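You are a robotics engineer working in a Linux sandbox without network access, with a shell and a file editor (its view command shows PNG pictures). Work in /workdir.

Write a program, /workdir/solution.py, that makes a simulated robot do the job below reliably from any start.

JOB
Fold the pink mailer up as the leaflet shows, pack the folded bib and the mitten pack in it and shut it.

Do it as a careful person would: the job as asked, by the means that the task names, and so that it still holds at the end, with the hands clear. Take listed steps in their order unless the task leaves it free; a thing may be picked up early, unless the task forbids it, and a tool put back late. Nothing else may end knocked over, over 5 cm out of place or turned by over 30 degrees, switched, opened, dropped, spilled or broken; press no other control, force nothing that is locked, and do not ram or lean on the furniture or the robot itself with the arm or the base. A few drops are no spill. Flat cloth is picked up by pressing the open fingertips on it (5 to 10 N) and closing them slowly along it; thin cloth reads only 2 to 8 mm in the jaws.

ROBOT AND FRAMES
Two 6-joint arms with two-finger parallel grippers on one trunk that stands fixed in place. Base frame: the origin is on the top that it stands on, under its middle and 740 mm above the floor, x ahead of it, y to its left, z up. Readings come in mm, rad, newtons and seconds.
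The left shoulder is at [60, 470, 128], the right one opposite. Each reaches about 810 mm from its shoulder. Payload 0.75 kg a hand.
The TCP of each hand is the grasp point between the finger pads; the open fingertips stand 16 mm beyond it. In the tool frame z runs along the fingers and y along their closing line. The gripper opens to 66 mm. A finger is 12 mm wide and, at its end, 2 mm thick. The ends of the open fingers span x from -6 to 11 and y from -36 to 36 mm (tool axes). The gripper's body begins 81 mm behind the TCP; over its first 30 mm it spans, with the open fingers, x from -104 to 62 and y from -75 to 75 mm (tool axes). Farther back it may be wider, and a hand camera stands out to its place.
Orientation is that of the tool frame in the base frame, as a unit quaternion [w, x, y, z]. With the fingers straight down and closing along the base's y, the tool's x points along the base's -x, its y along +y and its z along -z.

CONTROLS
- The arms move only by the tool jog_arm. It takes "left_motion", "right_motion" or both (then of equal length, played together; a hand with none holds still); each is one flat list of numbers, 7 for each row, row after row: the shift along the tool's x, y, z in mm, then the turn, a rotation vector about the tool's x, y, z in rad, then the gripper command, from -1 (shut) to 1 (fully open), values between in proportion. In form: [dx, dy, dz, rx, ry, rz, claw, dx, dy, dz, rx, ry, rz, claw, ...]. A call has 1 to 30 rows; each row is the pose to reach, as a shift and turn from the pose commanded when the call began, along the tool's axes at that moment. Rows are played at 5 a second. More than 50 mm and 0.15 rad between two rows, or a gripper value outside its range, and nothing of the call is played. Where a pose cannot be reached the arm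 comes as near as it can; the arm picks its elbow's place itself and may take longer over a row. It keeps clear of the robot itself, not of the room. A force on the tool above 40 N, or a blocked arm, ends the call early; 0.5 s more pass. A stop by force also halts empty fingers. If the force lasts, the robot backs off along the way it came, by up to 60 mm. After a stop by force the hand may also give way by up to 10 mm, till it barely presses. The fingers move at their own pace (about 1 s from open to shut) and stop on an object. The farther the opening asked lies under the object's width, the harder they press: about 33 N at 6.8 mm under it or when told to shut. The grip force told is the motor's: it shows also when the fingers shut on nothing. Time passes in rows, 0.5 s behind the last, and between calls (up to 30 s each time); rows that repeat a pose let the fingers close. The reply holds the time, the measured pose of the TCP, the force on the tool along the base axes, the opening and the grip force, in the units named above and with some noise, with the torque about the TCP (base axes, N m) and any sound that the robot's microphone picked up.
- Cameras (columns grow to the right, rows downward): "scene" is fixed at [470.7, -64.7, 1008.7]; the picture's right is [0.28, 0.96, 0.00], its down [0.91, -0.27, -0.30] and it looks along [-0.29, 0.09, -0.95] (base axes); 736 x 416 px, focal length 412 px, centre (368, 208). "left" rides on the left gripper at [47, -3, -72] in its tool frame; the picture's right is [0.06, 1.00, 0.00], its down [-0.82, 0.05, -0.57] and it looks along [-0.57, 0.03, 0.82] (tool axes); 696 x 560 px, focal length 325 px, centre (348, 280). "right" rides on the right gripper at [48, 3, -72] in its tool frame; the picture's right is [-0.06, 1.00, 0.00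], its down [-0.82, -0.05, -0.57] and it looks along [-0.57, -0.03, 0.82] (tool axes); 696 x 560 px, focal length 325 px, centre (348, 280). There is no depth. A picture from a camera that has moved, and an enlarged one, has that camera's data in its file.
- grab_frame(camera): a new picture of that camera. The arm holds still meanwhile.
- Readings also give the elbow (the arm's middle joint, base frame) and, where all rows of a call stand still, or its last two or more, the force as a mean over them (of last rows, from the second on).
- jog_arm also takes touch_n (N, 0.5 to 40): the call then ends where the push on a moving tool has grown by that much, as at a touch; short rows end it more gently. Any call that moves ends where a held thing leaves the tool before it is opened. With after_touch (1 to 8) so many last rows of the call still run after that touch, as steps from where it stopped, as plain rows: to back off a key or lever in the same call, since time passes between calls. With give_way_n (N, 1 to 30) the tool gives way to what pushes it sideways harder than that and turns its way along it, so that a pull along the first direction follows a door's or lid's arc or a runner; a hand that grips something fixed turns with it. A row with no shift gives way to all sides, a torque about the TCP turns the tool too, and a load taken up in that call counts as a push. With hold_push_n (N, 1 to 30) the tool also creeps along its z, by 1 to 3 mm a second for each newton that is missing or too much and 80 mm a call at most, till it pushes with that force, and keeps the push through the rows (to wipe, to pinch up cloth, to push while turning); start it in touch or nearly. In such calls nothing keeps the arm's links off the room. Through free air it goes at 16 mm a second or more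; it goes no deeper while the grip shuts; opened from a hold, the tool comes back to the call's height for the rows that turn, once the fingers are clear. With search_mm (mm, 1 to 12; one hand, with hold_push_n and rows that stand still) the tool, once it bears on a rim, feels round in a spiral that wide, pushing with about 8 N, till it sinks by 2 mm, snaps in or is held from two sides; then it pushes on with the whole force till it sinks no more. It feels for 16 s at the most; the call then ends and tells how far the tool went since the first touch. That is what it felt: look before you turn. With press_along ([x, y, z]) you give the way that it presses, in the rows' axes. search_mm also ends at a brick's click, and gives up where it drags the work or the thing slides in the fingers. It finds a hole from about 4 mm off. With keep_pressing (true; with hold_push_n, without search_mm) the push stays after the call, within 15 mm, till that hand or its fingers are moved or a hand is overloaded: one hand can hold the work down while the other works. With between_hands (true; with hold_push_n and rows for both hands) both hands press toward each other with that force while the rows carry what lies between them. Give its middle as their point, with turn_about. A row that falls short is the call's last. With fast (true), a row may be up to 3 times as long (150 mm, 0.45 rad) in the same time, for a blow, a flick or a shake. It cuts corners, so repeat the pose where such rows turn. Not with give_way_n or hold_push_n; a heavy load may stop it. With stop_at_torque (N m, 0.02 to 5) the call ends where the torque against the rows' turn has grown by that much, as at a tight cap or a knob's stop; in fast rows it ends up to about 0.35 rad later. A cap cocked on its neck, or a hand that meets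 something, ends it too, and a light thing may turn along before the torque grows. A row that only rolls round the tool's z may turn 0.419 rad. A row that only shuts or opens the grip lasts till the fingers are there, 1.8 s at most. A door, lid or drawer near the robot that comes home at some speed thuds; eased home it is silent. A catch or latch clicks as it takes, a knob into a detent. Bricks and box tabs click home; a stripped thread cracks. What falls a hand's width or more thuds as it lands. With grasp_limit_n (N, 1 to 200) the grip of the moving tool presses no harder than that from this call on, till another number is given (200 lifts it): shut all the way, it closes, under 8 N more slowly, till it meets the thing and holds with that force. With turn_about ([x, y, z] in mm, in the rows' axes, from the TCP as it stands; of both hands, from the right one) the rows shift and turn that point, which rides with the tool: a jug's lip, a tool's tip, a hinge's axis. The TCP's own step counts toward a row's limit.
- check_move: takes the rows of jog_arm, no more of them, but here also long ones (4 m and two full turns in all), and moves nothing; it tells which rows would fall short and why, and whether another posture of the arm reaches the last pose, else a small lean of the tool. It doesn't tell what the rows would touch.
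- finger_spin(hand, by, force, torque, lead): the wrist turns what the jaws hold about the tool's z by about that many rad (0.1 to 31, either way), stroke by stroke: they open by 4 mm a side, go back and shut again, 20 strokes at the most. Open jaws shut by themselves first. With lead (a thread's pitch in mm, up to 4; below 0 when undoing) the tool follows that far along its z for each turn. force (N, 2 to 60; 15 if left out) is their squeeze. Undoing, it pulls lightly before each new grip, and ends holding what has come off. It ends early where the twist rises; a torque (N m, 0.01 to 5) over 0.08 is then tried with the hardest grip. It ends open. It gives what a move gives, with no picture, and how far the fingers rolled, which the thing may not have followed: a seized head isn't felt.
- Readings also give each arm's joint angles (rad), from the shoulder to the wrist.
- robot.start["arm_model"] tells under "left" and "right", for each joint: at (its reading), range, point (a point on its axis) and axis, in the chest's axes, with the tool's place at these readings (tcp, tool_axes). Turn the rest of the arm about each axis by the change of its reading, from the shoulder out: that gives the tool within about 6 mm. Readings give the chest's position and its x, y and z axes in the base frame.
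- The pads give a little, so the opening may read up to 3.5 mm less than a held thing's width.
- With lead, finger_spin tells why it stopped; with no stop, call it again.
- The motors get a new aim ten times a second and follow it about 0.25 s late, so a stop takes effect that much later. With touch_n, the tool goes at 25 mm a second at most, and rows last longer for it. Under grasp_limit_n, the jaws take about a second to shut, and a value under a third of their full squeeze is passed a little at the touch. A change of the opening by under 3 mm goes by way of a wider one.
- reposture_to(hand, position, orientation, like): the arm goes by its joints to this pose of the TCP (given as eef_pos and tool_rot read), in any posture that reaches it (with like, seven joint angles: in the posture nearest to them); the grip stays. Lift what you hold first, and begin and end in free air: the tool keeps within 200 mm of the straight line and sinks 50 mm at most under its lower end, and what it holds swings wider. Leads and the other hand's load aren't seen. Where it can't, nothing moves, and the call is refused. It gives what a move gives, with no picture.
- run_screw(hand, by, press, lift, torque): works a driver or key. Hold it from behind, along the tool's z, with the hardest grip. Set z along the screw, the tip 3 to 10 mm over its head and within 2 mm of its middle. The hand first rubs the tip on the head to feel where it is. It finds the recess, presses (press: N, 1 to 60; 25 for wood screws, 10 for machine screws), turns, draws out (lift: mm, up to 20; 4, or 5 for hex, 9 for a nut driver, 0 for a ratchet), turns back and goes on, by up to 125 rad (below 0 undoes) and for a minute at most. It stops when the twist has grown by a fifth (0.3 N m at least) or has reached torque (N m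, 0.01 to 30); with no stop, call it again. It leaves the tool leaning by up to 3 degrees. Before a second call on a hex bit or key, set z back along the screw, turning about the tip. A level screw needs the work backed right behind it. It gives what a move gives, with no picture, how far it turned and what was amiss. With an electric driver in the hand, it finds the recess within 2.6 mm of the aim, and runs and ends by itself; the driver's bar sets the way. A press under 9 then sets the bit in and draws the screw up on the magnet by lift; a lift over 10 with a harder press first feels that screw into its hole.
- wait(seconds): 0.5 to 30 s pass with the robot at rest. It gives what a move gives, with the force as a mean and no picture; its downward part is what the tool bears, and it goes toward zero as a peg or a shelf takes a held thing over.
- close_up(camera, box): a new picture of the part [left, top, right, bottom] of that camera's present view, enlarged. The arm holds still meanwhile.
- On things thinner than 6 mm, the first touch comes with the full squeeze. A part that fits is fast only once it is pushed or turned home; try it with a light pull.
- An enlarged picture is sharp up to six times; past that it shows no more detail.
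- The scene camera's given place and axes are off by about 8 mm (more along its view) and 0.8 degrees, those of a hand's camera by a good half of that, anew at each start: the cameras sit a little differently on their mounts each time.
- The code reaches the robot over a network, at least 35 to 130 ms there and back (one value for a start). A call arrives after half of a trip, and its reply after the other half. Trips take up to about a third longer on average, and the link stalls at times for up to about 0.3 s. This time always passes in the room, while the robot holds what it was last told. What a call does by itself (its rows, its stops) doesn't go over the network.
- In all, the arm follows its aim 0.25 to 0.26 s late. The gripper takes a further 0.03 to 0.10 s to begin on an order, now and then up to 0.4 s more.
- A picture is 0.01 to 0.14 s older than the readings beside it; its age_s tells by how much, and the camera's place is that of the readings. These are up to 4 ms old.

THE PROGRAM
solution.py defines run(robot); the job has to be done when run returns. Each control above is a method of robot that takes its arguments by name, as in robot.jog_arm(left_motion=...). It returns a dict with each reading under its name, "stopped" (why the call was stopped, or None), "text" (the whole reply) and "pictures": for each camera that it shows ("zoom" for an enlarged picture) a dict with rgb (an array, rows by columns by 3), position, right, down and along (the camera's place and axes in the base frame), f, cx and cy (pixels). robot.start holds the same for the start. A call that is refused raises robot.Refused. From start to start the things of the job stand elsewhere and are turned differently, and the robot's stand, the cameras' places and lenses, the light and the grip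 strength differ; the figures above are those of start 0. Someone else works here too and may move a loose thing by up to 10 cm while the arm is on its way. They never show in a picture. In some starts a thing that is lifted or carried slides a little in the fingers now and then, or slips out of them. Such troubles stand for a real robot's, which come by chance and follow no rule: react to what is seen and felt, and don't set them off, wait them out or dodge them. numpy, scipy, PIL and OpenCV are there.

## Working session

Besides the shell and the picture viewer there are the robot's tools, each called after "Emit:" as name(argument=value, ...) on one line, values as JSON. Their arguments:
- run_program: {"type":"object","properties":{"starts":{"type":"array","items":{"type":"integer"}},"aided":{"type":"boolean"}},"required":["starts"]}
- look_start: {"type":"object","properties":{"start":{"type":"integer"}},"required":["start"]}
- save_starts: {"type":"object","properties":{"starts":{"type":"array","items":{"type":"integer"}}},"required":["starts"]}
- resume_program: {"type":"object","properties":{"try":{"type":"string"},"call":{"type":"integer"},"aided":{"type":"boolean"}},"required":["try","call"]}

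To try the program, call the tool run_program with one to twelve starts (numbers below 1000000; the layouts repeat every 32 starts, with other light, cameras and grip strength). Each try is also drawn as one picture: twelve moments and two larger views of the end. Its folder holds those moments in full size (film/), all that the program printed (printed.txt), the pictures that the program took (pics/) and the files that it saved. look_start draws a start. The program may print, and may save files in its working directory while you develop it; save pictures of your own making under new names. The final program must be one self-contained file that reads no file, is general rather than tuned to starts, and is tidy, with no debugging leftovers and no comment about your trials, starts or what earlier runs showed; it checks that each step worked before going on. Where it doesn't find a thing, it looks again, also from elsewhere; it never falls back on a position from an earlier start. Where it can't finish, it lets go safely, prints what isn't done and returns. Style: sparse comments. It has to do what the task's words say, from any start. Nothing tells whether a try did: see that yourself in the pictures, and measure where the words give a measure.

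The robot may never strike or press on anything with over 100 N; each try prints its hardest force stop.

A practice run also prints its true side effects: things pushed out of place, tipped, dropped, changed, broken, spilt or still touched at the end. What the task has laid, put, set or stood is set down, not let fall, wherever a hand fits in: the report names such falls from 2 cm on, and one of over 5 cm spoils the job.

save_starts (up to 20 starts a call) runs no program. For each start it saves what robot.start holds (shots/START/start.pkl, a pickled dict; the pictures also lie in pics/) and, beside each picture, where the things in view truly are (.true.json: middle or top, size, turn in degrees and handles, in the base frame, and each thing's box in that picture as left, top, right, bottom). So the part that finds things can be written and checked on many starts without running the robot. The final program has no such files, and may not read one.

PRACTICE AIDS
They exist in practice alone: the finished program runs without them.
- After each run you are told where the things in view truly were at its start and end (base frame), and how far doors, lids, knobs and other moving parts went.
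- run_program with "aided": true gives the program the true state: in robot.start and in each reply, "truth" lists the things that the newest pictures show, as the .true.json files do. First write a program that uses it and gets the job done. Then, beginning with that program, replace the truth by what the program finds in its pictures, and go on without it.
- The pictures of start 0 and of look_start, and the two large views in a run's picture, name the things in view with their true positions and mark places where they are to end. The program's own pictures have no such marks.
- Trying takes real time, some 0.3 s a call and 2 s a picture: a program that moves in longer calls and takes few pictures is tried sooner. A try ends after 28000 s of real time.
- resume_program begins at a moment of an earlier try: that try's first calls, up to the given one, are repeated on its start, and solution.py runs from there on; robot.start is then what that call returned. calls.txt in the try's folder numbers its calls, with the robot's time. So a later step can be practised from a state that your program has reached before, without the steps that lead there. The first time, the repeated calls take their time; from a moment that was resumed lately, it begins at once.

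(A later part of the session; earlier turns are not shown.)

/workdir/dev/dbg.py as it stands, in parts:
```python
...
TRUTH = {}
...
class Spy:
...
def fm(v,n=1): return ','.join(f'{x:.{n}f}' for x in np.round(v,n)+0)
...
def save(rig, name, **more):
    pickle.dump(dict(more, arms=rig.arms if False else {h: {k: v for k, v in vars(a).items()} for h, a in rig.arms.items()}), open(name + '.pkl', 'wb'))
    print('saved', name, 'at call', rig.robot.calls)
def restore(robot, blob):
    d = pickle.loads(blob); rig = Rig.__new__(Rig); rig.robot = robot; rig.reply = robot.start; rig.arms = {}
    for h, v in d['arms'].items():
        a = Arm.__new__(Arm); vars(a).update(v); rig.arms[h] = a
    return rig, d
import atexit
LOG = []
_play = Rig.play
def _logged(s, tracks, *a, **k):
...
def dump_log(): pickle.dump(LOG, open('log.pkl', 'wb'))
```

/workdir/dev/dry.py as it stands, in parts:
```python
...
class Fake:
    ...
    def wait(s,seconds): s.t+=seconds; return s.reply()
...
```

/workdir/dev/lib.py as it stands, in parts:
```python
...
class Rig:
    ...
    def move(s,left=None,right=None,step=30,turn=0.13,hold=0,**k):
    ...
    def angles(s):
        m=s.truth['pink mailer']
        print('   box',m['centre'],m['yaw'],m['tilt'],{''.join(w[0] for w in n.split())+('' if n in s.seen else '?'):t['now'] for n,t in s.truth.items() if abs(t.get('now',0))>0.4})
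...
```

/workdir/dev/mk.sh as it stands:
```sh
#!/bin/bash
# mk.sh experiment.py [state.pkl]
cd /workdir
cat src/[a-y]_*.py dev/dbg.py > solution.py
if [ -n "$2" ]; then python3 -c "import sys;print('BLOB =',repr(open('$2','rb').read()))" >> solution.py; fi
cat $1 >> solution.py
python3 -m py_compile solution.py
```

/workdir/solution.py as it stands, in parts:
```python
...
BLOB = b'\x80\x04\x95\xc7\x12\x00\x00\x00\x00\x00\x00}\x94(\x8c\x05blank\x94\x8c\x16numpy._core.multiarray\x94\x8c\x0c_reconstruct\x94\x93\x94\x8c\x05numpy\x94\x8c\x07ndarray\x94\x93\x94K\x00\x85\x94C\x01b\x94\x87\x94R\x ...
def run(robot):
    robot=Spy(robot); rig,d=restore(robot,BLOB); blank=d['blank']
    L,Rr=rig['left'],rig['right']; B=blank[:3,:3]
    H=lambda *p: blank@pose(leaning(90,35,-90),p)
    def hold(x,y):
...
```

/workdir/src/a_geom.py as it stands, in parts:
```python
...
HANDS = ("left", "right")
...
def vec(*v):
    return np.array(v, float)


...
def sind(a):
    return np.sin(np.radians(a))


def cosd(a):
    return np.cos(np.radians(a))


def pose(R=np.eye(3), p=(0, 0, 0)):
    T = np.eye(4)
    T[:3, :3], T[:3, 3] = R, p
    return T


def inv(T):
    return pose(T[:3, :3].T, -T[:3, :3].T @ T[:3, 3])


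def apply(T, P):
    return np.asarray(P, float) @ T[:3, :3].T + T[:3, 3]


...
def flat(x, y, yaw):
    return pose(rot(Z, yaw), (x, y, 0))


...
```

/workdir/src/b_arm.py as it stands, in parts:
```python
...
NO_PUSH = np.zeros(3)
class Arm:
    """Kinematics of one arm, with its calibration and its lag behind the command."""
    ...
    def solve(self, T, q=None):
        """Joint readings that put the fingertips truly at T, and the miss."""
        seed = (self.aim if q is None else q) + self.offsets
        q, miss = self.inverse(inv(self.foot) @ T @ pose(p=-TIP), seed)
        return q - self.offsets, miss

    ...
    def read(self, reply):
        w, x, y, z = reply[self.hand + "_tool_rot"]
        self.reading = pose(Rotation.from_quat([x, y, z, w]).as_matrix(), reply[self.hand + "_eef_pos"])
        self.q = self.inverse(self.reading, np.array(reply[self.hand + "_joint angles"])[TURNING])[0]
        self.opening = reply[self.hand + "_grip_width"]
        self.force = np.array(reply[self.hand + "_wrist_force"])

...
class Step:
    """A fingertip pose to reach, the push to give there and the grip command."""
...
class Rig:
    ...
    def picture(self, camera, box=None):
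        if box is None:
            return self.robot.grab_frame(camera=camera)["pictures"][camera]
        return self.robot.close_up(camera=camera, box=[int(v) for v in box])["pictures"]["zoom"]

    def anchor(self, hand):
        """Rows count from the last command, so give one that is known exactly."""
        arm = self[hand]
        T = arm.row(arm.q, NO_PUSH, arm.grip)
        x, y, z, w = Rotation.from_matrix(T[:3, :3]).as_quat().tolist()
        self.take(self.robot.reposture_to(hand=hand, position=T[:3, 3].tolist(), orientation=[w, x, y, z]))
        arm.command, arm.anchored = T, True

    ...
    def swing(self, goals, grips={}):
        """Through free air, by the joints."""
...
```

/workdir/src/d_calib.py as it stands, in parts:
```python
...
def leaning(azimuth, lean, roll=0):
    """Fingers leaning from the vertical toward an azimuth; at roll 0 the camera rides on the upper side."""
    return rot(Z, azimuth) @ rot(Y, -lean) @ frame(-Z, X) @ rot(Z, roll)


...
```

```bash
cd /workdir; cat > dev/e12.py <<'EOF'
def run(robot):
    robot=Spy(robot); rig,d=restore(robot,BLOB); blank=d['blank']
    L,Rr=rig['left'],rig['right']; B=blank[:3,:3]
    H=lambda *p: blank@pose(leaning(90,35,-90),p)
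    rig.swing({'right':Rr.solve(H(35,-40,30))[0]},grips={'right':-1})
    rig.move(30,right=[H(35,-40,3),Step(H(35,-40,3),(0,0,-12))])
    Rl=leaning(-90,25,90); low=vec(0,-34.6*np.sign(Rl[2,1]),0)
    T=lambda *p: blank@pose(Rl,vec(*p)-Rl@low)
    F=lambda *f: B@vec(*f)
    sh=lambda tag: print(tag,fm(apply(inv(blank)@L.tip,low)),'e',fm(B.T@(L.tip-L.target)[:3,3]),'F',fm(B.T@L.force,0),angles())
    A=lambda a,r,f=0: Step(T(80,85+r*cosd(a),1.2+r*sind(a)),F(0,-cosd(a),-sind(a))*f)
    rig.swing({'left':L.solve(T(80,141,25))[0]})
    rig.move(30,left=[T(80,141,6),T(80,141,.5),Step(T(80,141,.5),F(0,0,-2))])
    rig.move(15,left=[Step(T(80,137,.5),F(0,-5,-2)),Step(T(80,136.5,.5),F(0,-3,0))]); sh('push')
    for a in(8,20,35,50):
        rig.move(15,left=[A(a,51.5,3)]); sh(a)
    rig.move(40,left=[A(50,51.5),A(50,65)]); sh('off')
    Rl=leaning(-90,55,90)
    rig.move(50,left=[T(95,150,20),T(95,145,3)]); 
    rig.move(30,left=[T(95,100,3)]); sh('under')
    rig.move(30,left=[T(95,70,3)]); sh('under'); rig.picture('right')
    Rl=leaning(-90,30,90)
    rig.move(30,left=[T(95,60,20)]); sh('up')
    rig.move(30,left=[T(85,60,30)]); sh('up'); rig.picture('right')
    rig.move(60,left=[T(135,60,30)]); sh('off')
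    low=vec(0,0,0); Rl=leaning(-110,30,90)
    A=lambda a,r,f=0: T(54+r*cosd(a)+6*sind(a),50,1.2+r*sind(a)-6*cosd(a))
    rig.move(40,right=[H(35,-40,15),H(-30,-70,15),H(-30,-70,3),Step(H(-30,-70,3),(0,0,-12))],left=[Step(T(135,50,8),grip=-1)])
    rig.move(40,left=[A(20,56)]); sh('under')
    for top in(60,90,110,130,150):
        rig.move(50,left=[A(a,56) for a in range(top-40,top+1,10)]); sh(top)
        if top in(90,130): rig.picture('right')
        rig.move(50,left=[A(a,58) for a in range(top,top-61,-10) if a>=10]); sh('rel')
    for i in range(2): robot.wait(seconds=4); sh('wait')
    dump_log(); save(rig,'end',blank=blank)
EOF
dev/mk.sh dev/e12.py dev/s4.pkl; python3 dev/dry.py
```

```text
dry ok 28 moves 81 s
```

Emit:
resume_program(try="008_start4", call=36, aided=true)

```text
start 4: the program ran to its end; ended at 178 s after 36 calls; force stops 1, the hardest at 40 N; side effects: none; picture: runs/018_start4/film.png
truly, at the start (base frame, mm): pink mailer middle [192.0, -13.0, 2.0], turned 92.0 degrees; folded bib middle [209.0, -343.0, 9.0], turned 83.0 degrees; pink mailer inside top [188.0, -13.0, 3.0], turned 92.0 degrees; mitten pack middle [263.0, 398.0, 9.0], turned 37.0 degrees; pink mailer left front ear middle [280.0, -119.0, 2.0], turned to -0.0 degrees (shut 90.0, open 0.0); pink mailer front wall middle [277.0, -10.0, 2.0], turned to 0.0 degrees (shut 90.0, open 0.0); pink mailer left outer wall middle [197.0, -133.0, 2.0], turned to -0.0 degrees (shut 90.0, open 0.0); pink mailer left wall top middle [198.0, -168.0, 2.0], turned to 0.0 degrees (shut 90.0, open 0.0); pink mailer left inner wall middle [199.0, -202.0, 2.0], turned to 0.0 degrees (shut 90.0, open 0.0); pink mailer right front ear middle [272.0, 99.0, 2.0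], turned to -0.0 degrees (shut 90.0, open 0.0); pink mailer right wall top middle [186.0, 141.0, 2.0], turned to 0.0 degrees (shut 90.0, open 0.0); pink mailer right outer wall middle [188.0, 107.0, 2.0], turned to -0.0 degrees (shut 90.0, open 0.0); pink mailer right inner wall middle [185.0, 176.0, 2.0], turned to 0.0 degrees (shut 90.0, open 0.0); pink mailer left back ear middle [112.0, -125.0, 2.0], turned to 0.0 degrees (shut 90.0, open 0.0); pink mailer back wall middle [107.0, -17.0, 2.0], turned to -0.0 degrees (shut 90.0, open 0.0); pink mailer right back ear middle [104.0, 92.0, 2.0], turned to 0.0 degrees (shut 90.0, open 0.0)
truly, at the end (base frame, mm): pink mailer middle [201.0, -23.0, 2.0], turned 77.0 degrees; folded bib middle [209.0, -343.0, 9.0], turned 83.0 degrees; pink mailer inside top [197.0, -23.0, 3.0], turned 77.0 degrees; mitten pack middle [263.0, 398.0, 9.0], turned 37.0 degrees; pink mailer left outer wall middle [173.0, -140.0, 2.0], turned to 0.4 degrees (shut 90.0, open 0.0); pink mailer left back ear middle [94.0, -110.0, 2.0], turned to 0.3 degrees (shut 90.0, open 0.0); pink mailer right front ear middle [307.0, 63.0, 2.0], turned to 0.0 degrees (shut 90.0, open 0.0); pink mailer right outer wall middle [228.0, 93.0, 2.0], turned to 0.1 degrees (shut 90.0, open 0.0); pink mailer left front ear middle [258.0, -148.0, 2.0], turned to 0.3 degrees (shut 90.0, open 0.0); pink mailer back wall middle [117.0, -4.0, 2.0], turned to 0.0 degrees (shut 90.0, open 0.0); pink mailer left inner wall middle [158.0, -208.0, 2.0], turned to -0.0 degrees (shut 90.0, open 0.0); pink mailer right wall top middle [236.0, 127.0, 2.0], turned to -0.1 degrees (shut 90.0, open 0.0); pink mailer front wall middle [283.0, -43.0, 2.0], turned to 0.2 degrees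 (shut 90.0, open 0.0); pink mailer right inner wall middle [243.0, 161.0, 2.0], turned to -0.0 degrees (shut 90.0, open 0.0); pink mailer right back ear middle [143.0, 102.0, 2.0], turned to 0.4 degrees (shut 90.0, open 0.0); pink mailer left lid wing middle [13.0, -83.0, 2.0], turned to 0.2 degrees (shut 90.0, open 0.0)
truly, parts that move: pink mailer left front ear turns from 90 (shut) to 0 (open) degrees: -0 at the start, -0 to 0.3 on the way, 0.3 at the end; pink mailer front wall turns from 90 (shut) to 0 (open) degrees: 0 at the start, 0 to 0.2 on the way, 0.2 at the end; pink mailer left outer wall turns from 90 (shut) to 0 (open) degrees: -0 at the start, -0 to 0.4 on the way, 0.4 at the end; pink mailer left wall top turns from 90 (shut) to 0 (open) degrees: 0 at the start, 0 to 0 on the way, -0 at the end; pink mailer left inner wall turns from 90 (shut) to 0 (open) degrees: 0 at the start, 0 to 0 on the way, -0 at the end; pink mailer right front ear turns from 90 (shut) to 0 (open) degrees: -0 at the start, -0.1 to 0.9 on the way, 0 at the end; pink mailer right wall top turns from 90 (shut) to 0 (open) degrees: 0 at the start, -0.1 to 0 on the way, -0.1 at the end; pink mailer right outer wall turns from 90 (shut) to 0 (open) degrees: -0 at the start, -0 to 0.1 on the way, 0.1 at the end
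push 78.3,135.9,-0.4 e -1.5,-0.7,-0.9 F -2,7,0 B192,-13,2 2° 
8 77.8,132.1,9.2 e -2.3,-3.7,1.1 F 1,0,-4 B192,-13,2 2° Rfront_ear=1
20 78.1,129.9,18.5 e -1.8,-3.3,0.0 F 1,-1,-3 B192,-13,2 2° Rfront_ear=1
35 77.6,125.3,29.1 e -2.3,-1.9,-1.4 F 1,-1,-4 B192,-13,2 2° Rfront_ear=1
50 78.1,117.0,38.8 e -1.9,-1.2,-1.9 F -2,4,0 B192,-13,2 2° Rfront_ear=1
off 79.3,127.4,49.7 e -0.7,0.6,-1.3 F 2,-5,-1 B192,-13,2 2° Rfront_ear=1
under 117.5,119.5,0.7 e 23.5,19.0,-2.7 F -2,24,12 B199,-16,2 -5° 
   STOP stopped in row 6 (right hand): the force on the tool passed its limit at 40 N (the readings are from after the stop); the commanded pose is now the me
under 134.7,98.6,0.0 e 0.0,0.0,0.0 F 2,-2,0 B201,-23,2 -13° 
up 95.9,57.8,27.6 e 0.6,-1.9,8.1 F -2,4,0 B201,-23,2 -13° 
up 86.6,57.3,37.2 e 1.4,-2.5,7.7 F 5,-5,-2 B201,-23,2 -13° 
off 136.3,58.4,38.5 e 1.1,-1.3,8.9 F -4,4,1 B201,-23,2 -13° 
under 111.2,47.7,22.2 e 2.6,-2.3,7.4 F 4,-4,-2 B201,-23,2 -13° 
60 88.1,47.9,54.3 e 0.9,-2.1,7.6 F 4,-5,-2 B201,-23,2 -13° 
rel 115.1,47.2,13.8 e 2.9,-2.8,8.4 F 1,-1,2 B201,-23,2 -13° 
90 61.0,48.1,65.3 e 1.0,-1.9,8.1 F 4,-5,-1 B201,-23,2 -13° 
rel 109.0,47.4,33.3 e 1.8,-2.6,8.3 F -3,3,0 B201,-23,2 -13° 
110 41.9,47.1,63.8 e 1.4,-2.9,7.9 F 4,-5,-1 B201,-23,2 -13° 
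rel 97.5,47.3,49.8 e 1.6,-2.7,8.1 F -4,3,1 B201,-23,2 -13° 
130 24.4,47.7,55.1 e 1.8,-2.3,7.1 F 3,-5,-3 B201,-23,2 -13° 
rel 81.2,48.9,61.6 e 1.7,-1.1,7.9 F -3,4,0 B201,-23,2 -13° 
150 10.1,47.5,42.1 e 1.6,-2.5,7.7 F 1,0,2 B201,-23,2 -13° 
rel 61.7,48.8,66.5 e 1.7,-1.2,7.3 F -3,4,0 B201,-23,2 -13° 
wait 61.7,48.8,66.5 e 1.7,-1.2,7.3 F -3,4,0 B201,-23,2 -13° 
wait 61.7,48.8,66.5 e 1.7,-1.2,7.3 F -3,4,0 B201,-23,2 -13° 
saved end at call 36
```

```bash
cd /workdir; cat > dev/e13.py <<'EOF'
def run(robot):
    robot=Spy(robot); rig,d=restore(robot,BLOB); blank=d['blank']
    L,Rr=rig['left'],rig['right']; B=blank[:3,:3]
    H=lambda *p: blank@pose(leaning(90,35,-90),p)
    rig.swing({'right':Rr.solve(H(45,-20,30))[0]},grips={'right':-1})
    rig.move(30,right=[H(45,-20,3),Step(H(45,-20,3),(0,0,-14))])
    Rl=leaning(-90,20,90); low=vec(0,-34.6*np.sign(Rl[2,1]),0)
    T=lambda *p: blank@pose(Rl,vec(*p)-Rl@low)
    F=lambda *f: B@vec(*f)
    at=lambda: apply(inv(blank)@L.tip,low)
    ear=lambda: TRUTH['Rfront_ear']['now']
    sh=lambda tag: print(tag,fm(at()),'e',fm(B.T@(L.tip-L.target)[:3,3]),'F',fm(B.T@L.force,0),angles())
    rig.swing({'left':L.solve(T(80,141,25))[0]})
    def begin(f):
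        rig.move(30,left=[T(80,140,6),T(80,140,.5),Step(T(80,140,.5),F(0,0,-2))])
        rig.move(15,left=[Step(T(80,136,.5),F(0,-4,-2))]); y=at()[1]
        return y,lambda a: Step(T(80,y-50+50*cosd(a),.3+50*sind(a)),F(0,-cosd(a),-sind(a))*f)
    for rep in range(2):
      for f,pre,speed in((3,1,15),(5,1,15),(6,0,15),(3,0,5),(1.5,1,15)):
        y,A=begin(f); o=f'f{f} pre{pre} v{speed} y{y:.1f}'
        rig.move(15,left=[A(0)]); o+=f' [{fm(at()[1:])}]'
        if pre: rig.move(15,left=[A(.8)]); o+=f' [{fm(at()[1:])} {ear():.1f}]'
        rig.move(speed,left=[A(11)]); print(o,f'[{fm(at()[1:])}] ear {ear():.1f}',angles()[:16])
        rig.move(40,left=[T(80,y,10),T(80,145,12)])
    for k in range(3):
        y,A=begin(4)
        for a in(0,.8,2,5): rig.move(15,left=[A(a)])
        for a in(20,35,50): rig.move(15,left=[A(a)]); sh(a)
        rig.move(40,left=[A(50).T,T(80,135,55),T(80,150,30)]); sh('off')
        if ear()>15: break
    else: return
    Rl=leaning(-90,55,90)
    rig.move(50,left=[T(95,150,20),T(95,145,3)]); 
    g=dict(touch_n=12)
    if not rig.move(25,options=g,left=[T(95,100,3)]): return
    sh('under')
    if not rig.move(25,options=g,left=[T(95,70,4)]): return
    sh('under'); rig.picture('right')
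    Rl=leaning(-90,30,90)
    rig.move(30,left=[T(95,60,20)]); sh('up')
    rig.move(30,left=[T(85,60,30)]); sh('up'); rig.picture('right')
    rig.move(60,left=[T(135,60,30)]); sh('off')
    if TRUTH['front']['now']<12: return
    low=vec(0,0,0); Rl=leaning(-110,30,90)
    A=lambda a,r,f=0: T(54+r*cosd(a)+6*sind(a),50,1.2+r*sind(a)-6*cosd(a))
    rig.move(40,right=[H(45,-20,15),H(-30,-70,15),H(-30,-70,3),Step(H(-30,-70,3),(0,0,-12))],left=[Step(T(135,50,8),grip=-1)])
    rig.move(40,left=[A(12,56)]); sh('under')
    for top in(60,90,110,130,150):
        rig.move(50,left=[A(a,56) for a in range(top-40,top+1,10)]); sh(top)
        if top in(90,130): rig.picture('right')
        rig.move(50,left=[A(a,58) for a in range(top,top-61,-10) if a>=10]); sh('rel')
    for i in range(2): robot.wait(seconds=4); sh('wait')
    dump_log(); save(rig,'end',blank=blank)
EOF
dev/mk.sh dev/e13.py dev/s4.pkl; python3 dev/dry.py
```

```text
dry ok 88 moves 176 s
```

Emit:
resume_program(try="008_start4", call=36, aided=true)

```text
start 4: the program ran to its end; ended at 241 s after 91 calls; force stops 0; side effects: gift box is still touched; picture: runs/019_start4/film.png
truly, at the start (base frame, mm): pink mailer middle [192.0, -13.0, 2.0], turned 92.0 degrees; folded bib middle [209.0, -343.0, 9.0], turned 83.0 degrees; pink mailer inside top [188.0, -13.0, 3.0], turned 92.0 degrees; mitten pack middle [263.0, 398.0, 9.0], turned 37.0 degrees; pink mailer left front ear middle [280.0, -119.0, 2.0], turned to -0.0 degrees (shut 90.0, open 0.0); pink mailer front wall middle [277.0, -10.0, 2.0], turned to 0.0 degrees (shut 90.0, open 0.0); pink mailer left outer wall middle [197.0, -133.0, 2.0], turned to -0.0 degrees (shut 90.0, open 0.0); pink mailer left wall top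 middle [198.0, -168.0, 2.0], turned to 0.0 degrees (shut 90.0, open 0.0); pink mailer left inner wall middle [199.0, -202.0, 2.0], turned to 0.0 degrees (shut 90.0, open 0.0); pink mailer right front ear middle [272.0, 99.0, 2.0], turned to -0.0 degrees (shut 90.0, open 0.0); pink mailer right wall top middle [186.0, 141.0, 2.0], turned to 0.0 degrees (shut 90.0, open 0.0); pink mailer right outer wall middle [188.0, 107.0, 2.0], turned to -0.0 degrees (shut 90.0, open 0.0); pink mailer right inner wall middle [185.0, 176.0, 2.0], turned to 0.0 degrees (shut 90.0, open 0.0); pink mailer left back ear middle [112.0, -125.0, 2.0], turned to 0.0 degrees (shut 90.0, open 0.0); pink mailer back wall middle [107.0, -17.0, 2.0], turned to -0.0 degrees (shut 90.0, open 0.0); pink mailer right back ear middle [104.0, 92.0, 2.0], turned to 0.0 degrees (shut 90.0, open 0.0)
truly, at the end (base frame, mm): pink mailer middle [193.0, -14.0, 2.0], turned 92.0 degrees; folded bib middle [209.0, -343.0, 9.0], turned 83.0 degrees; pink mailer inside top [189.0, -14.0, 3.0], turned 92.0 degrees; mitten pack middle [263.0, 398.0, 9.0], turned 37.0 degrees; pink mailer front wall middle [278.0, -12.0, 2.0], turned to 0.0 degrees (shut 90.0, open 0.0); pink mailer right front ear middle [274.0, 97.0, 2.0], turned to 0.7 degrees (shut 90.0, open 0.0); pink mailer left front ear middle [280.0, -120.0, 2.0], turned to 0.0 degrees (shut 90.0, open 0.0); pink mailer right outer wall middle [189.0, 106.0, 2.0], turned to 0.0 degrees (shut 90.0, open 0.0); pink mailer left outer wall middle [196.0, -134.0, 2.0], turned to 0.0 degrees (shut 90.0, open 0.0); pink mailer right wall top middle [188.0, 141.0, 2.0], turned to -0.0 degrees (shut 90.0, open 0.0); pink mailer right inner wall middle [188.0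, 175.0, 2.0], turned to -0.0 degrees (shut 90.0, open 0.0); pink mailer back wall middle [107.0, -16.0, 2.0], turned to -0.0 degrees (shut 90.0, open 0.0); pink mailer left back ear middle [111.0, -125.0, 2.0], turned to 0.0 degrees (shut 90.0, open 0.0); pink mailer left inner wall middle [198.0, -203.0, 2.0], turned to -0.0 degrees (shut 90.0, open 0.0); pink mailer right back ear middle [106.0, 92.0, 2.0], turned to -0.0 degrees (shut 90.0, open 0.0); pink mailer lid middle [23.0, -19.0, 2.0], turned to -0.0 degrees (shut 90.0, open 0.0)
truly, parts that move: pink mailer left front ear turns from 90 (shut) to 0 (open) degrees: -0 at the start, -0 to -0 on the way, 0 at the end; pink mailer front wall turns from 90 (shut) to 0 (open) degrees: 0 at the start, 0 to 0 on the way, 0 at the end; pink mailer left outer wall turns from 90 (shut) to 0 (open) degrees: -0 at the start, -0 to -0 on the way, 0 at the end; pink mailer left wall top turns from 90 (shut) to 0 (open) degrees: 0 at the start, 0 to 0 on the way, -0 at the end; pink mailer left inner wall turns from 90 (shut) to 0 (open) degrees: 0 at the start, 0 to 0 on the way, -0 at the end; pink mailer right front ear turns from 90 (shut) to 0 (open) degrees: -0 at the start, -0 to 8.4 on the way, 0.7 at the end; pink mailer right wall top turns from 90 (shut) to 0 (open) degrees: 0 at the start, 0 to 0 on the way, -0 at the end; pink mailer right outer wall turns from 90 (shut) to 0 (open) degrees: -0 at the start, -0 to -0 on the way, 0 at the end
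f3 pre1 v15 y136.0 [135.9,-0.8] [135.8,-0.6 0.1] [131.1,10.5] ear 0.2 B192,-13,2 2° 
f5 pre1 v15 y135.6 [135.4,-0.6] [135.4,-0.3 0.3] [135.0,6.8] ear 8.4 B192,-13,2 2° Rf
f6 pre0 v15 y135.7 [135.1,-0.4] [134.8,6.7] ear 8.3 B192,-14,2 2° Rf
f3 pre0 v5 y135.2 [135.2,-0.5] [129.9,11.0] ear 0.7 B192,-14,2 2° Rf
f1.5 pre1 v15 y135.1 [135.3,-0.3] [135.2,0.0 0.8] [132.5,10.3] ear 0.2 B192,-14,2 2° 
f3 pre1 v15 y135.1 [135.1,-0.4] [135.0,-0.3 0.1] [130.3,10.4] ear 0.5 B192,-14,2 2° Rf
f5 pre1 v15 y135.1 [134.9,-0.4] [135.0,-0.2 0.2] [127.7,11.8] ear 0.4 B192,-14,2 2° 
f6 pre0 v15 y134.8 [134.5,-0.2] [134.5,6.8] ear 7.8 B193,-14,2 2° Rf
f3 pre0 v5 y134.8 [134.8,0.6] [130.1,10.6] ear 0.7 B193,-14,2 2° Rf
f1.5 pre1 v15 y134.6 [134.7,-0.3] [134.8,0.3 0.1] [131.7,10.2] ear 0.2 B193,-14,2 2° 
20 78.8,126.5,18.4 e -1.3,-5.1,1.6 F 0,0,-3 B193,-14,2 2° Rfront_ear=1
35 78.3,122.6,28.8 e -1.7,-3.0,0.1 F 0,0,-4 B193,-14,2 2° Rfront_ear=1
50 78.0,115.7,37.3 e -2.1,-1.2,-1.2 F -2,4,0 B193,-14,2 2° Rfront_ear=1
off 79.9,150.4,30.5 e -0.3,0.5,0.6 F 1,-1,3 B193,-14,2 2° Rfront_ear=1
20 78.4,126.5,17.9 e -1.6,-5.0,1.1 F 0,0,-3 B193,-14,2 2° Rfront_ear=1
35 77.8,122.9,28.8 e -2.4,-2.6,0.0 F 0,1,-4 B193,-14,2 2° Rfront_ear=1
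50 78.2,115.7,36.5 e -1.8,-0.9,-1.9 F -2,4,0 B193,-14,2 2° Rfront_ear=1
off 80.7,151.1,30.1 e 0.6,1.0,0.1 F 0,-1,2 B193,-14,2 2° Rfront_ear=1
20 78.2,126.6,18.1 e -1.8,-4.8,1.2 F 1,-1,-3 B193,-14,2 2° Rfront_ear=1
35 78.2,122.5,28.0 e -1.9,-2.9,-0.8 F 1,0,-5 B193,-14,2 2° Rfront_ear=1
50 78.6,115.6,37.2 e -1.4,-1.0,-1.2 F -3,5,-1 B193,-14,2 2° Rfront_ear=1
off 80.5,150.7,30.7 e 0.4,0.7,0.7 F 0,0,3 B193,-14,2 2° Rfront_ear=1
```

```bash
cd /workdir; python3 - <<'EOF'
s=open('dev/e13.py').read()
a=s.index('    for rep in range(2):'); b=s.index('    for k in range(3):')
s=s[:a]+s[b:]
s=s.replace("y,A=begin(4)","y,A=begin(8+2*k)").replace("for a in(0,.8,2,5): rig.move(15,left=[A(a)])","rig.move(15,left=[A(0)])").replace("for a in(20,35,50):","for a in(10,20,35,50):")
s=s.replace("H(45,-20","H(49,-40").replace("T(80,","T(72,")
open('dev/e14.py','w').write(s)
EOF
dev/mk.sh dev/e14.py dev/s4.pkl; python3 dev/dry.py
```

```text
dry ok 30 moves 86 s
```

Emit:
resume_program(try="008_start4", call=36, aided=true)

```text
start 4: the program ran to its end; ended at 161 s after 32 calls; force stops 0; side effects: gift box is still touched; gift box right front ear is still touched; picture: runs/020_start4/film.png
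truly, at the start (base frame, mm): pink mailer middle [192.0, -13.0, 2.0], turned 92.0 degrees; folded bib middle [209.0, -343.0, 9.0], turned 83.0 degrees; pink mailer inside top [188.0, -13.0, 3.0], turned 92.0 degrees; mitten pack middle [263.0, 398.0, 9.0], turned 37.0 degrees; pink mailer left front ear middle [280.0, -119.0, 2.0], turned to -0.0 degrees (shut 90.0, open 0.0); pink mailer front wall middle [277.0, -10.0, 2.0], turned to 0.0 degrees (shut 90.0, open 0.0); pink mailer left outer wall middle [197.0, -133.0, 2.0], turned to -0.0 degrees (shut 90.0, open 0.0); pink mailer left wall top middle [198.0, -168.0, 2.0], turned to 0.0 degrees (shut 90.0, open 0.0); pink mailer left inner wall middle [199.0, -202.0, 2.0], turned to 0.0 degrees (shut 90.0, open 0.0); pink mailer right front ear middle [272.0, 99.0, 2.0], turned to -0.0 degrees (shut 90.0, open 0.0); pink mailer right wall top middle [186.0, 141.0, 2.0], turned to 0.0 degrees (shut 90.0, open 0.0); pink mailer right outer wall middle [188.0, 107.0, 2.0], turned to -0.0 degrees (shut 90.0, open 0.0); pink mailer right inner wall middle [185.0, 176.0, 2.0], turned to 0.0 degrees (shut 90.0, open 0.0); pink mailer left back ear middle [112.0, -125.0, 2.0], turned to 0.0 degrees (shut 90.0, open 0.0); pink mailer back wall middle [107.0, -17.0, 2.0], turned to -0.0 degrees (shut 90.0, open 0.0); pink mailer right back ear middle [104.0, 92.0, 2.0], turned to 0.0 degrees (shut 90.0, open 0.0)
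truly, at the end (base frame, mm): pink mailer middle [194.0, -13.0, 2.0], turned 91.0 degrees; folded bib middle [209.0, -343.0, 9.0], turned 83.0 degrees; pink mailer inside top [190.0, -14.0, 3.0], turned 91.0 degrees; mitten pack middle [263.0, 398.0, 9.0], turned 37.0 degrees; pink mailer right front ear middle [274.0, 94.0, 17.0], turned to 29.9 degrees (shut 90.0, open 0.0); pink mailer front wall middle [279.0, -12.0, 5.0], turned to 5.8 degrees (shut 90.0, open 0.0); pink mailer left front ear middle [280.0, -121.0, 4.0], turned to 0.0 degrees (shut 90.0, open 0.0); pink mailer left outer wall middle [196.0, -133.0, 2.0], turned to 0.3 degrees (shut 90.0, open 0.0); pink mailer right outer wall middle [191.0, 106.0, 3.0], turned to 0.1 degrees (shut 90.0, open 0.0); pink mailer left wall top middle [197.0, -168.0, 2.0], turned to -0.0 degrees (shut 90.0, open 0.0); pink mailer right wall top middle [190.0, 141.0, 3.0], turned to -0.0 degrees (shut 90.0, open 0.0); pink mailer back wall middle [108.0, -15.0, 2.0], turned to -0.0 degrees (shut 90.0, open 0.0); pink mailer left back ear middle [112.0, -124.0, 2.0], turned to 0.3 degrees (shut 90.0, open 0.0); pink mailer left inner wall middle [197.0, -203.0, 2.0], turned to -0.0 degrees (shut 90.0, open 0.0); pink mailer right inner wall middle [190.0, 176.0, 3.0], turned to -0.0 degrees (shut 90.0, open 0.0); pink mailer right back ear middle [107.0, 94.0, 3.0], turned to -0.0 degrees (shut 90.0, open 0.0)
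truly, parts that move: pink mailer left front ear turns from 90 (shut) to 0 (open) degrees: -0 at the start, -0 to -0 on the way, 0 at the end; pink mailer front wall turns from 90 (shut) to 0 (open) degrees: 0 at the start, 0 to 5.8 on the way, 5.8 at the end; pink mailer left outer wall turns from 90 (shut) to 0 (open) degrees: -0 at the start, -0 to 0.3 on the way, 0.3 at the end; pink mailer left wall top turns from 90 (shut) to 0 (open) degrees: 0 at the start, 0 to 0 on the way, -0 at the end; pink mailer left inner wall turns from 90 (shut) to 0 (open) degrees: 0 at the start, 0 to 0 on the way, -0 at the end; pink mailer right front ear turns from 90 (shut) to 0 (open) degrees: -0 at the start, -0 to 43.6 on the way, 29.9 at the end; pink mailer right wall top turns from 90 (shut) to 0 (open) degrees: 0 at the start, 0 to 0 on the way, -0 at the end; pink mailer right outer wall turns from 90 (shut) to 0 (open) degrees: -0 at the start, -0 to 0.1 on the way, 0.1 at the end
10 70.9,135.4,4.8 e -0.6,0.1,-4.2 F -1,10,-4 B192,-13,2 2° Rfront_ear=6
20 67.3,122.8,19.3 e -4.8,-9.9,2.8 F 1,0,-3 B192,-13,2 2° 
35 67.3,119.7,27.6 e -4.7,-7.1,-0.8 F 0,0,-4 B192,-13,2 2° 
50 67.4,114.8,34.3 e -4.6,-3.4,-4.0 F -3,4,0 B192,-13,2 2° 
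off 71.3,149.8,29.9 e -0.7,-0.2,-0.1 F 0,-2,3 B192,-13,2 2° 
10 71.7,134.4,4.5 e 0.3,-0.4,-4.1 F 0,13,-3 B193,-14,2 2° Rfront_ear=6
20 69.6,123.8,18.4 e -2.2,-8.6,1.9 F 1,1,-3 B193,-14,2 2° 
35 66.4,117.6,28.2 e -5.7,-8.7,-0.1 F 0,0,-3 B193,-14,2 2° 
50 66.4,114.0,34.0 e -5.7,-3.7,-4.3 F -2,5,0 B193,-14,2 2° 
off 71.2,149.4,31.0 e -0.8,-0.6,1.0 F 0,-1,2 B193,-14,2 2° 
10 72.2,133.9,4.6 e 0.6,-0.3,-4.1 F 1,15,-3 B193,-14,2 1° Rfront_ear=6
20 72.4,132.2,14.0 e 1.0,0.2,-3.3 F -1,14,-1 B193,-14,2 1° Rfront_ear=16
35 72.3,126.3,26.7 e 0.8,0.4,-2.0 F -1,13,3 B193,-14,2 1° Rfront_ear=33
50 72.4,120.9,33.9 e 0.8,3.5,-5.0 F -3,14,8 B193,-14,2 1° Rfront_ear=44
off 72.7,149.7,29.8 e 0.6,-0.3,-0.2 F 0,0,1 B193,-14,2 1° Rfront_ear=19
under 94.9,101.1,2.5 e -0.2,1.1,-0.5 F -2,4,2 B193,-14,2 1° Rfront_ear=24
   STOP stopped in row 7 (left hand): the force on the tool changed by as much as was asked; the commanded pose now lies on the row's line, as far along as th
```

```bash
cd /workdir; cat > dev/e15.py <<'EOF'
def run(robot):
    robot=Spy(robot); rig,d=restore(robot,BLOB); blank=d['blank']
    L,Rr=rig['left'],rig['right']; B=blank[:3,:3]
    H=lambda *p: blank@pose(leaning(90,35,-90),p)
    rig.swing({'right':Rr.solve(H(49,-40,30))[0]},grips={'right':-1})
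    rig.move(30,right=[H(49,-40,3),Step(H(49,-40,3),(0,0,-16))])
    F=lambda *f: B@vec(*f)
    ear=lambda: TRUTH['Rfront_ear']['now']
    for az,lean,roll,grip,dn in((-90,20,90,1,2),(-90,20,90,1,7),(-90,35,90,1,2),(-90,50,90,1,2),(-65,35,90,1,2),(-115,35,90,1,2),(-90,30,90,-1,2),(-90,25,0,-1,2),(-90,5,90,1,2)):
        Rl=leaning(az,lean,roll); low=vec(0,-34.6*np.sign(Rl[2,1])*(grip>0),0)
        T=lambda *p: blank@pose(Rl,vec(*p)-Rl@low)
        at=lambda: apply(inv(blank)@L.tip,low)
        rig.swing({'left':L.solve(T(76,146,25))[0]},grips={'left':grip})
        rig.move(30,left=[T(76,144,6),T(76,142,.5),Step(T(76,142,.5),F(0,0,-2))])
        rig.move(15,left=[Step(T(76,137,.5),F(0,-5,-2)),Step(T(76,137,.5),F(0,-10,-dn))]); y,z=at()[1:]
        A=lambda a,f: Step(T(76,y-50+50*cosd(a),z+50*sind(a)),F(0,-cosd(a),-sind(a))*f)
        o=f'{az} {lean} {roll} g{grip} d{dn} y{y:.1f} z{z:.1f}'
        for f in(11,8,6,4,2,1):
            rig.move(15,left=[A(0,11),A(13,f)][(f<11):]); o+=f' f{f}[{fm(at()[1:]-(y,z))} {ear():.1f}° F{fm((B.T@L.force)[1:],0)}]'
            if ear()<2: break
        print(o,angles()[:16])
        rig.move(40,left=[T(76,y,12),T(76,148,14)])
    dump_log(); save(rig,'end',blank=blank)
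EOF
dev/mk.sh dev/e15.py dev/s4.pkl; python3 dev/dry.py
```

```text
dry ok 92 moves 167 s
```

Emit:
resume_program(try="008_start4", call=36, aided=true)

```text
start 4: the program ran to its end; ended at 237 s after 74 calls; force stops 0; side effects: gift box is still touched; picture: runs/021_start4/film.png
truly, at the start (base frame, mm): pink mailer middle [192.0, -13.0, 2.0], turned 92.0 degrees; folded bib middle [209.0, -343.0, 9.0], turned 83.0 degrees; pink mailer inside top [188.0, -13.0, 3.0], turned 92.0 degrees; mitten pack middle [263.0, 398.0, 9.0], turned 37.0 degrees; pink mailer left front ear middle [280.0, -119.0, 2.0], turned to -0.0 degrees (shut 90.0, open 0.0); pink mailer front wall middle [277.0, -10.0, 2.0], turned to 0.0 degrees (shut 90.0, open 0.0); pink mailer left outer wall middle [197.0, -133.0, 2.0], turned to -0.0 degrees (shut 90.0, open 0.0); pink mailer left wall top middle [198.0, -168.0, 2.0], turned to 0.0 degrees (shut 90.0, open 0.0); pink mailer left inner wall middle [199.0, -202.0, 2.0], turned to 0.0 degrees (shut 90.0, open 0.0); pink mailer right front ear middle [272.0, 99.0, 2.0], turned to -0.0 degrees (shut 90.0, open 0.0); pink mailer right wall top middle [186.0, 141.0, 2.0], turned to 0.0 degrees (shut 90.0, open 0.0); pink mailer right outer wall middle [188.0, 107.0, 2.0], turned to -0.0 degrees (shut 90.0, open 0.0); pink mailer right inner wall middle [185.0, 176.0, 2.0], turned to 0.0 degrees (shut 90.0, open 0.0); pink mailer left back ear middle [112.0, -125.0, 2.0], turned to 0.0 degrees (shut 90.0, open 0.0); pink mailer back wall middle [107.0, -17.0, 2.0], turned to -0.0 degrees (shut 90.0, open 0.0); pink mailer right back ear middle [104.0, 92.0, 2.0], turned to 0.0 degrees (shut 90.0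, open 0.0)
truly, at the end (base frame, mm): pink mailer middle [195.0, -14.0, 2.0], turned 90.0 degrees; folded bib middle [209.0, -343.0, 9.0], turned 83.0 degrees; pink mailer inside top [191.0, -14.0, 3.0], turned 90.0 degrees; mitten pack middle [263.0, 398.0, 9.0], turned 37.0 degrees; pink mailer right front ear middle [279.0, 95.0, 2.0], turned to 0.0 degrees (shut 90.0, open 0.0); pink mailer front wall middle [280.0, -14.0, 2.0], turned to 0.0 degrees (shut 90.0, open 0.0); pink mailer left front ear middle [279.0, -123.0, 2.0], turned to 0.1 degrees (shut 90.0, open 0.0); pink mailer right outer wall middle [195.0, 106.0, 2.0], turned to 0.0 degrees (shut 90.0, open 0.0); pink mailer right wall top middle [195.0, 141.0, 2.0], turned to -0.1 degrees (shut 90.0, open 0.0); pink mailer left outer wall middle [195.0, -134.0, 2.0], turned to 0.1 degrees (shut 90.0, open 0.0); pink mailer right inner wall middle [195.0, 175.0, 2.0], turned to 0.1 degrees (shut 90.0, open 0.0); pink mailer left wall top middle [195.0, -169.0, 2.0], turned to -0.0 degrees (shut 90.0, open 0.0); pink mailer back wall middle [109.0, -14.0, 2.0], turned to -0.0 degrees (shut 90.0, open 0.0); pink mailer left back ear middle [111.0, -123.0, 2.0], turned to 0.0 degrees (shut 90.0, open 0.0); pink mailer left inner wall middle [195.0, -203.0, 2.0], turned to -0.0 degrees (shut 90.0, open 0.0); pink mailer right back ear middle [111.0, 95.0, 2.0], turned to -0.0 degrees (shut 90.0, open 0.0)
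truly, parts that move: pink mailer left front ear turns from 90 (shut) to 0 (open) degrees: -0 at the start, -0 to 0.1 on the way, 0.1 at the end; pink mailer front wall turns from 90 (shut) to 0 (open) degrees: 0 at the start, 0 to 0.1 on the way, 0 at the end; pink mailer left outer wall turns from 90 (shut) to 0 (open) degrees: -0 at the start, -0 to 0.1 on the way, 0.1 at the end; pink mailer left wall top turns from 90 (shut) to 0 (open) degrees: 0 at the start, 0 to 0 on the way, -0 at the end; pink mailer left inner wall turns from 90 (shut) to 0 (open) degrees: 0 at the start, 0 to 0 on the way, -0 at the end; pink mailer right front ear turns from 90 (shut) to 0 (open) degrees: -0 at the start, -0 to 12.2 on the way, 0 at the end; pink mailer right wall top turns from 90 (shut) to 0 (open) degrees: 0 at the start, -0.1 to 0 on the way, -0.1 at the end; pink mailer right outer wall turns from 90 (shut) to 0 (open) degrees: -0 at the start, -0 to -0 on the way, 0 at the end
-90 20 90 g1 d2 y135.5 z-0.5 f11[-1.0,6.5 7.5° F15,-3] f8[-1.1,7.9 9.0° F10,-2] f6[-1.3,8.5 10.1° F8,-4] f4[-1.6,9.8 11.4° F5,-3] f2[-3.4,11.3 0.0° F0,-4] B193,-14,2 2° 
-90 20 90 g1 d7 y134.8 z-0.7 f11[-0.9,6.2 7.0° F15,-4] f8[-1.2,9.2 10.1° F10,-3] f6[-1.6,10.1 11.6° F8,-2] f4[-1.8,10.3 11.9° F5,-1] f2[-4.3,12.3 0.0° F0,-4] B193,-14,2 1° 
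-90 35 90 g1 d2 y134.0 z-0.0 f11[-1.0,7.8 7.5° F11,-4] f8[-1.3,8.6 8.3° F9,-2] f6[-1.3,8.8 8.7° F7,-1] f4[-1.4,9.6 9.2° F4,-3] f2[-1.5,9.8 9.5° F2,-2] f1[-1.7,9.9 9.8° F2,0] B193,-14,2 1° Rf
-90 50 90 g1 d2 y133.2 z1.3 f11[-1.4,10.0 11.5° F11,-2] f8[-1.5,9.9 11.3° F10,0] f6[-1.6,9.8 11.2° F8,-2] f4[-1.5,10.0 11.3° F7,-2] f2[-1.2,10.2 11.6° F2,-3] f1[-2.2,11.2 0.0° F0,-3] B194,-14,2 1° 
-65 35 90 g1 d2 y136.6 z-0.5 f11[-0.7,6.9 6.8° F13,-2] f8[-12.3,15.8 0.2° F1,-4] B194,-14,2 1° 
-115 35 90 g1 d2 y134.6 z-0.1 f11[-1.2,8.9 10.6° F13,-3] f8[-10.2,15.0 0.0° F0,-2] B194,-14,2 1° 
-90 30 90 g-1 d2 y127.3 z4.5 f11[-11.7,15.9 0.0° F0,-4] B194,-14,2 1° 
-90 25 0 g-1 d2 y129.5 z3.2 f11[-13.4,17.1 0.0° F0,-4] B194,-14,2 1° 
-90 5 90 g1 d2 y133.4 z-0.6 f11[-0.5,4.1 4.6° F16,-4] f8[-0.7,7.0 7.9° F13,-3] f6[-0.9,8.9 10.0° F10,-3] f4[-1.1,10.4 11.8° F7,-3] f2[-1.0,10.9 11.9° F5,-2] f1[-1.2,10.9 12.2° F1,-2] B195,-14,2 0° Rf
saved end at call 74
```

```bash
cd /workdir; tail -8 runs/020_start4/calls.txt | cut -c1-150; python3 - <<'EOF'
s=open('dev/dbg.py').read()
s=s.replace("""        a = Arm.__new__(Arm); vars(a).update(v); rig.arms[h] = a
""","""        a = Arm.__new__(Arm); vars(a).update(v); rig.arms[h] = a
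        q = a.q; a.read(robot.start)
        if abs(q - a.q).max() > 0.004:
            a.command, a.aim, a.anchored, a.push, a.heading = a.reading, a.q, False, NO_PUSH, np.zeros(6); a.grip = -1 if a.opening < 8 else 1
""")
open('dev/dbg.py','w').write(s)
EOF
cat > dev/e16.py <<'EOF'
def run(robot):
    robot=Spy(robot); rig,d=restore(robot,BLOB); blank=d['blank']@flat(2,-1,-1)
    L,Rr=rig['left'],rig['right']; B=blank[:3,:3]
    for h in HANDS: rig.anchor(h)
    H=lambda *p: blank@pose(leaning(90,35,-90),p)
    rig.move(30,right=[H(49,-40,15),H(20,-30,15),H(20,-30,3),Step(H(20,-30,3),(0,0,-14))])
    Rl=leaning(-90,50,90); low=vec(0,-34.6*np.sign(Rl[2,1]),0)
    T=lambda *p: blank@pose(Rl,vec(*p)-Rl@low)
    sh=lambda tag: print(tag,fm(apply(inv(blank)@L.tip,low)),'e',fm(B.T@(L.tip-L.target)[:3,3]),'F',fm(B.T@L.force,0),angles())
    rig.move(50,left=[T(85,150,20),T(85,145,3),T(85,120,3)]); sh('under')
    Rl=leaning(-90,30,90)
    A=lambda a,r: T(85,85+r*cosd(a)+2*sind(a),1.2+r*sind(a)-2*cosd(a))
    for top in(60,90,120,150,165):
        rig.move(50,left=[A(a,44) for a in range(top-40,top+1,10)]); sh(top)
        if top==90: robot.wait(seconds=10)
        if top in(90,150): rig.picture('right')
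        rig.move(50,left=[A(a,46) for a in range(top,top-81,-10) if a>=10]); sh('rel')
    for i in range(2): robot.wait(seconds=10); sh('wait')
    dump_log(); save(rig,'end',blank=blank)
EOF
dev/mk.sh dev/e16.py dev/s4.pkl
```

```text
61 144.1 s jog_arm
62 145.5 s jog_arm
63 147.3 s jog_arm
64 149.2 s jog_arm
65 153.2 s jog_arm
66 156.0 s jog_arm
67 158.7 s jog_arm
68 160.6 s jog_arm
```

Emit:
resume_program(try="020_start4", call=65, aided=true)

```text
start 4: the program ran to its end; ended at 221 s after 19 calls; force stops 0; side effects: gift box is still touched; picture: runs/022_start4/film.png
truly, at the start (base frame, mm): pink mailer middle [192.0, -13.0, 2.0], turned 92.0 degrees; folded bib middle [209.0, -343.0, 9.0], turned 83.0 degrees; pink mailer inside top [188.0, -13.0, 3.0], turned 92.0 degrees; mitten pack middle [263.0, 398.0, 9.0], turned 37.0 degrees; pink mailer left front ear middle [280.0, -119.0, 2.0], turned to -0.0 degrees (shut 90.0, open 0.0); pink mailer front wall middle [277.0, -10.0, 2.0], turned to 0.0 degrees (shut 90.0, open 0.0); pink mailer left outer wall middle [197.0, -133.0, 2.0], turned to -0.0 degrees (shut 90.0, open 0.0); pink mailer left wall top middle [198.0, -168.0, 2.0], turned to 0.0 degrees (shut 90.0, open 0.0); pink mailer left inner wall middle [199.0, -202.0, 2.0], turned to 0.0 degrees (shut 90.0, open 0.0); pink mailer right front ear middle [272.0, 99.0, 2.0], turned to -0.0 degrees (shut 90.0, open 0.0); pink mailer right wall top middle [186.0, 141.0, 2.0], turned to 0.0 degrees (shut 90.0, open 0.0); pink mailer right outer wall middle [188.0, 107.0, 2.0], turned to -0.0 degrees (shut 90.0, open 0.0); pink mailer right inner wall middle [185.0, 176.0, 2.0], turned to 0.0 degrees (shut 90.0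, open 0.0); pink mailer left back ear middle [112.0, -125.0, 2.0], turned to 0.0 degrees (shut 90.0, open 0.0); pink mailer back wall middle [107.0, -17.0, 2.0], turned to -0.0 degrees (shut 90.0, open 0.0); pink mailer right back ear middle [104.0, 92.0, 2.0], turned to 0.0 degrees (shut 90.0, open 0.0)
truly, at the end (base frame, mm): pink mailer middle [193.0, -14.0, 2.0], turned 91.0 degrees; folded bib middle [209.0, -343.0, 9.0], turned 83.0 degrees; pink mailer inside top [189.0, -14.0, 3.0], turned 91.0 degrees; mitten pack middle [263.0, 398.0, 9.0], turned 37.0 degrees; pink mailer right front ear middle [275.0, 74.0, 25.0], turned to 86.1 degrees (shut 90.0, open 0.0); pink mailer front wall middle [278.0, -12.0, 2.0], turned to 0.0 degrees (shut 90.0, open 0.0); pink mailer left outer wall middle [196.0, -134.0, 2.0], turned to 0.0 degrees (shut 90.0, open 0.0); pink mailer left front ear middle [280.0, -121.0, 2.0], turned to 0.0 degrees (shut 90.0, open 0.0); pink mailer back wall middle [107.0, -16.0, 2.0], turned to 0.0 degrees (shut 90.0, open 0.0); pink mailer left back ear middle [112.0, -125.0, 2.0], turned to 0.0 degrees (shut 90.0, open 0.0); pink mailer right outer wall middle [190.0, 106.0, 2.0], turned to 0.0 degrees (shut 90.0, open 0.0); pink mailer right wall top middle [189.0, 141.0, 2.0], turned to -0.0 degrees (shut 90.0, open 0.0); pink mailer left inner wall middle [198.0, -203.0, 2.0], turned to -0.0 degrees (shut 90.0, open 0.0); pink mailer right inner wall middle [188.0, 175.0, 2.0], turned to -0.0 degrees (shut 90.0, open 0.0); pink mailer right back ear middle [106.0, 93.0, 2.0], turned to -0.0 degrees (shut 90.0, open 0.0); pink mailer lid middle [24.0, -18.0, 2.0], turned to -0.0 degrees (shut 90.0, open 0.0)
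truly, parts that move: pink mailer left front ear turns from 90 (shut) to 0 (open) degrees: -0 at the start, -0 to -0 on the way, 0 at the end; pink mailer front wall turns from 90 (shut) to 0 (open) degrees: 0 at the start, 0 to 0.4 on the way, 0 at the end; pink mailer left outer wall turns from 90 (shut) to 0 (open) degrees: -0 at the start, -0 to -0 on the way, 0 at the end; pink mailer left wall top turns from 90 (shut) to 0 (open) degrees: 0 at the start, 0 to 0 on the way, -0 at the end; pink mailer left inner wall turns from 90 (shut) to 0 (open) degrees: 0 at the start, 0 to 0 on the way, -0 at the end; pink mailer right front ear turns from 90 (shut) to 0 (open) degrees: -0 at the start, -0 to 163.5 on the way, 86.1 at the end; pink mailer right wall top turns from 90 (shut) to 0 (open) degrees: 0 at the start, 0 to 0 on the way, -0 at the end; pink mailer right outer wall turns from 90 (shut) to 0 (open) degrees: -0 at the start, -0 to 0.1 on the way, 0 at the end
under 84.6,120.1,2.0 e -0.5,0.2,-0.9 F -2,4,2 B193,-14,2 1° Rfront_ear=25
60 85.5,109.9,37.1 e 0.7,1.1,-1.4 F -3,5,-1 B193,-14,2 1° Rfront_ear=60
rel 85.0,130.4,7.1 e 0.0,-0.3,0.0 F 0,-1,3 B193,-14,2 1° Rfront_ear=28
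90 85.7,89.5,43.7 e 0.8,2.4,-1.6 F -3,6,0 B193,-14,2 1° Rfront_ear=89
rel 84.8,130.4,7.0 e -0.3,-0.3,-0.2 F -1,-1,3 B193,-14,2 1° Rfront_ear=52
120 85.5,65.4,39.4 e 0.5,0.6,-1.0 F -4,7,1 B193,-14,2 1° Rfront_ear=120
rel 84.9,120.8,29.1 e -0.1,-0.7,-0.1 F 3,-5,-1 B193,-14,2 1° Rfront_ear=61
150 85.7,49.0,25.1 e 0.8,1.1,0.2 F -3,6,2 B193,-14,2 1° Rfront_ear=148
rel 85.0,102.7,43.1 e -0.2,0.1,-0.6 F 2,-5,0 B193,-14,2 1° Rfront_ear=77
165 85.9,41.3,15.5 e 0.9,-1.6,1.2 F -1,3,4 B193,-14,2 1° Rfront_ear=164
rel 86.2,91.4,46.4 e 1.1,0.4,-0.5 F 3,-5,-2 B193,-14,2 1° Rfront_ear=86
wait 86.2,91.4,46.4 e 1.1,0.4,-0.5 F 3,-5,-2 B193,-14,2 1° Rfront_ear=86
wait 86.2,91.4,46.4 e 1.1,0.4,-0.5 F 3,-5,-2 B193,-14,2 1° Rfront_ear=86
saved end at call 19
```

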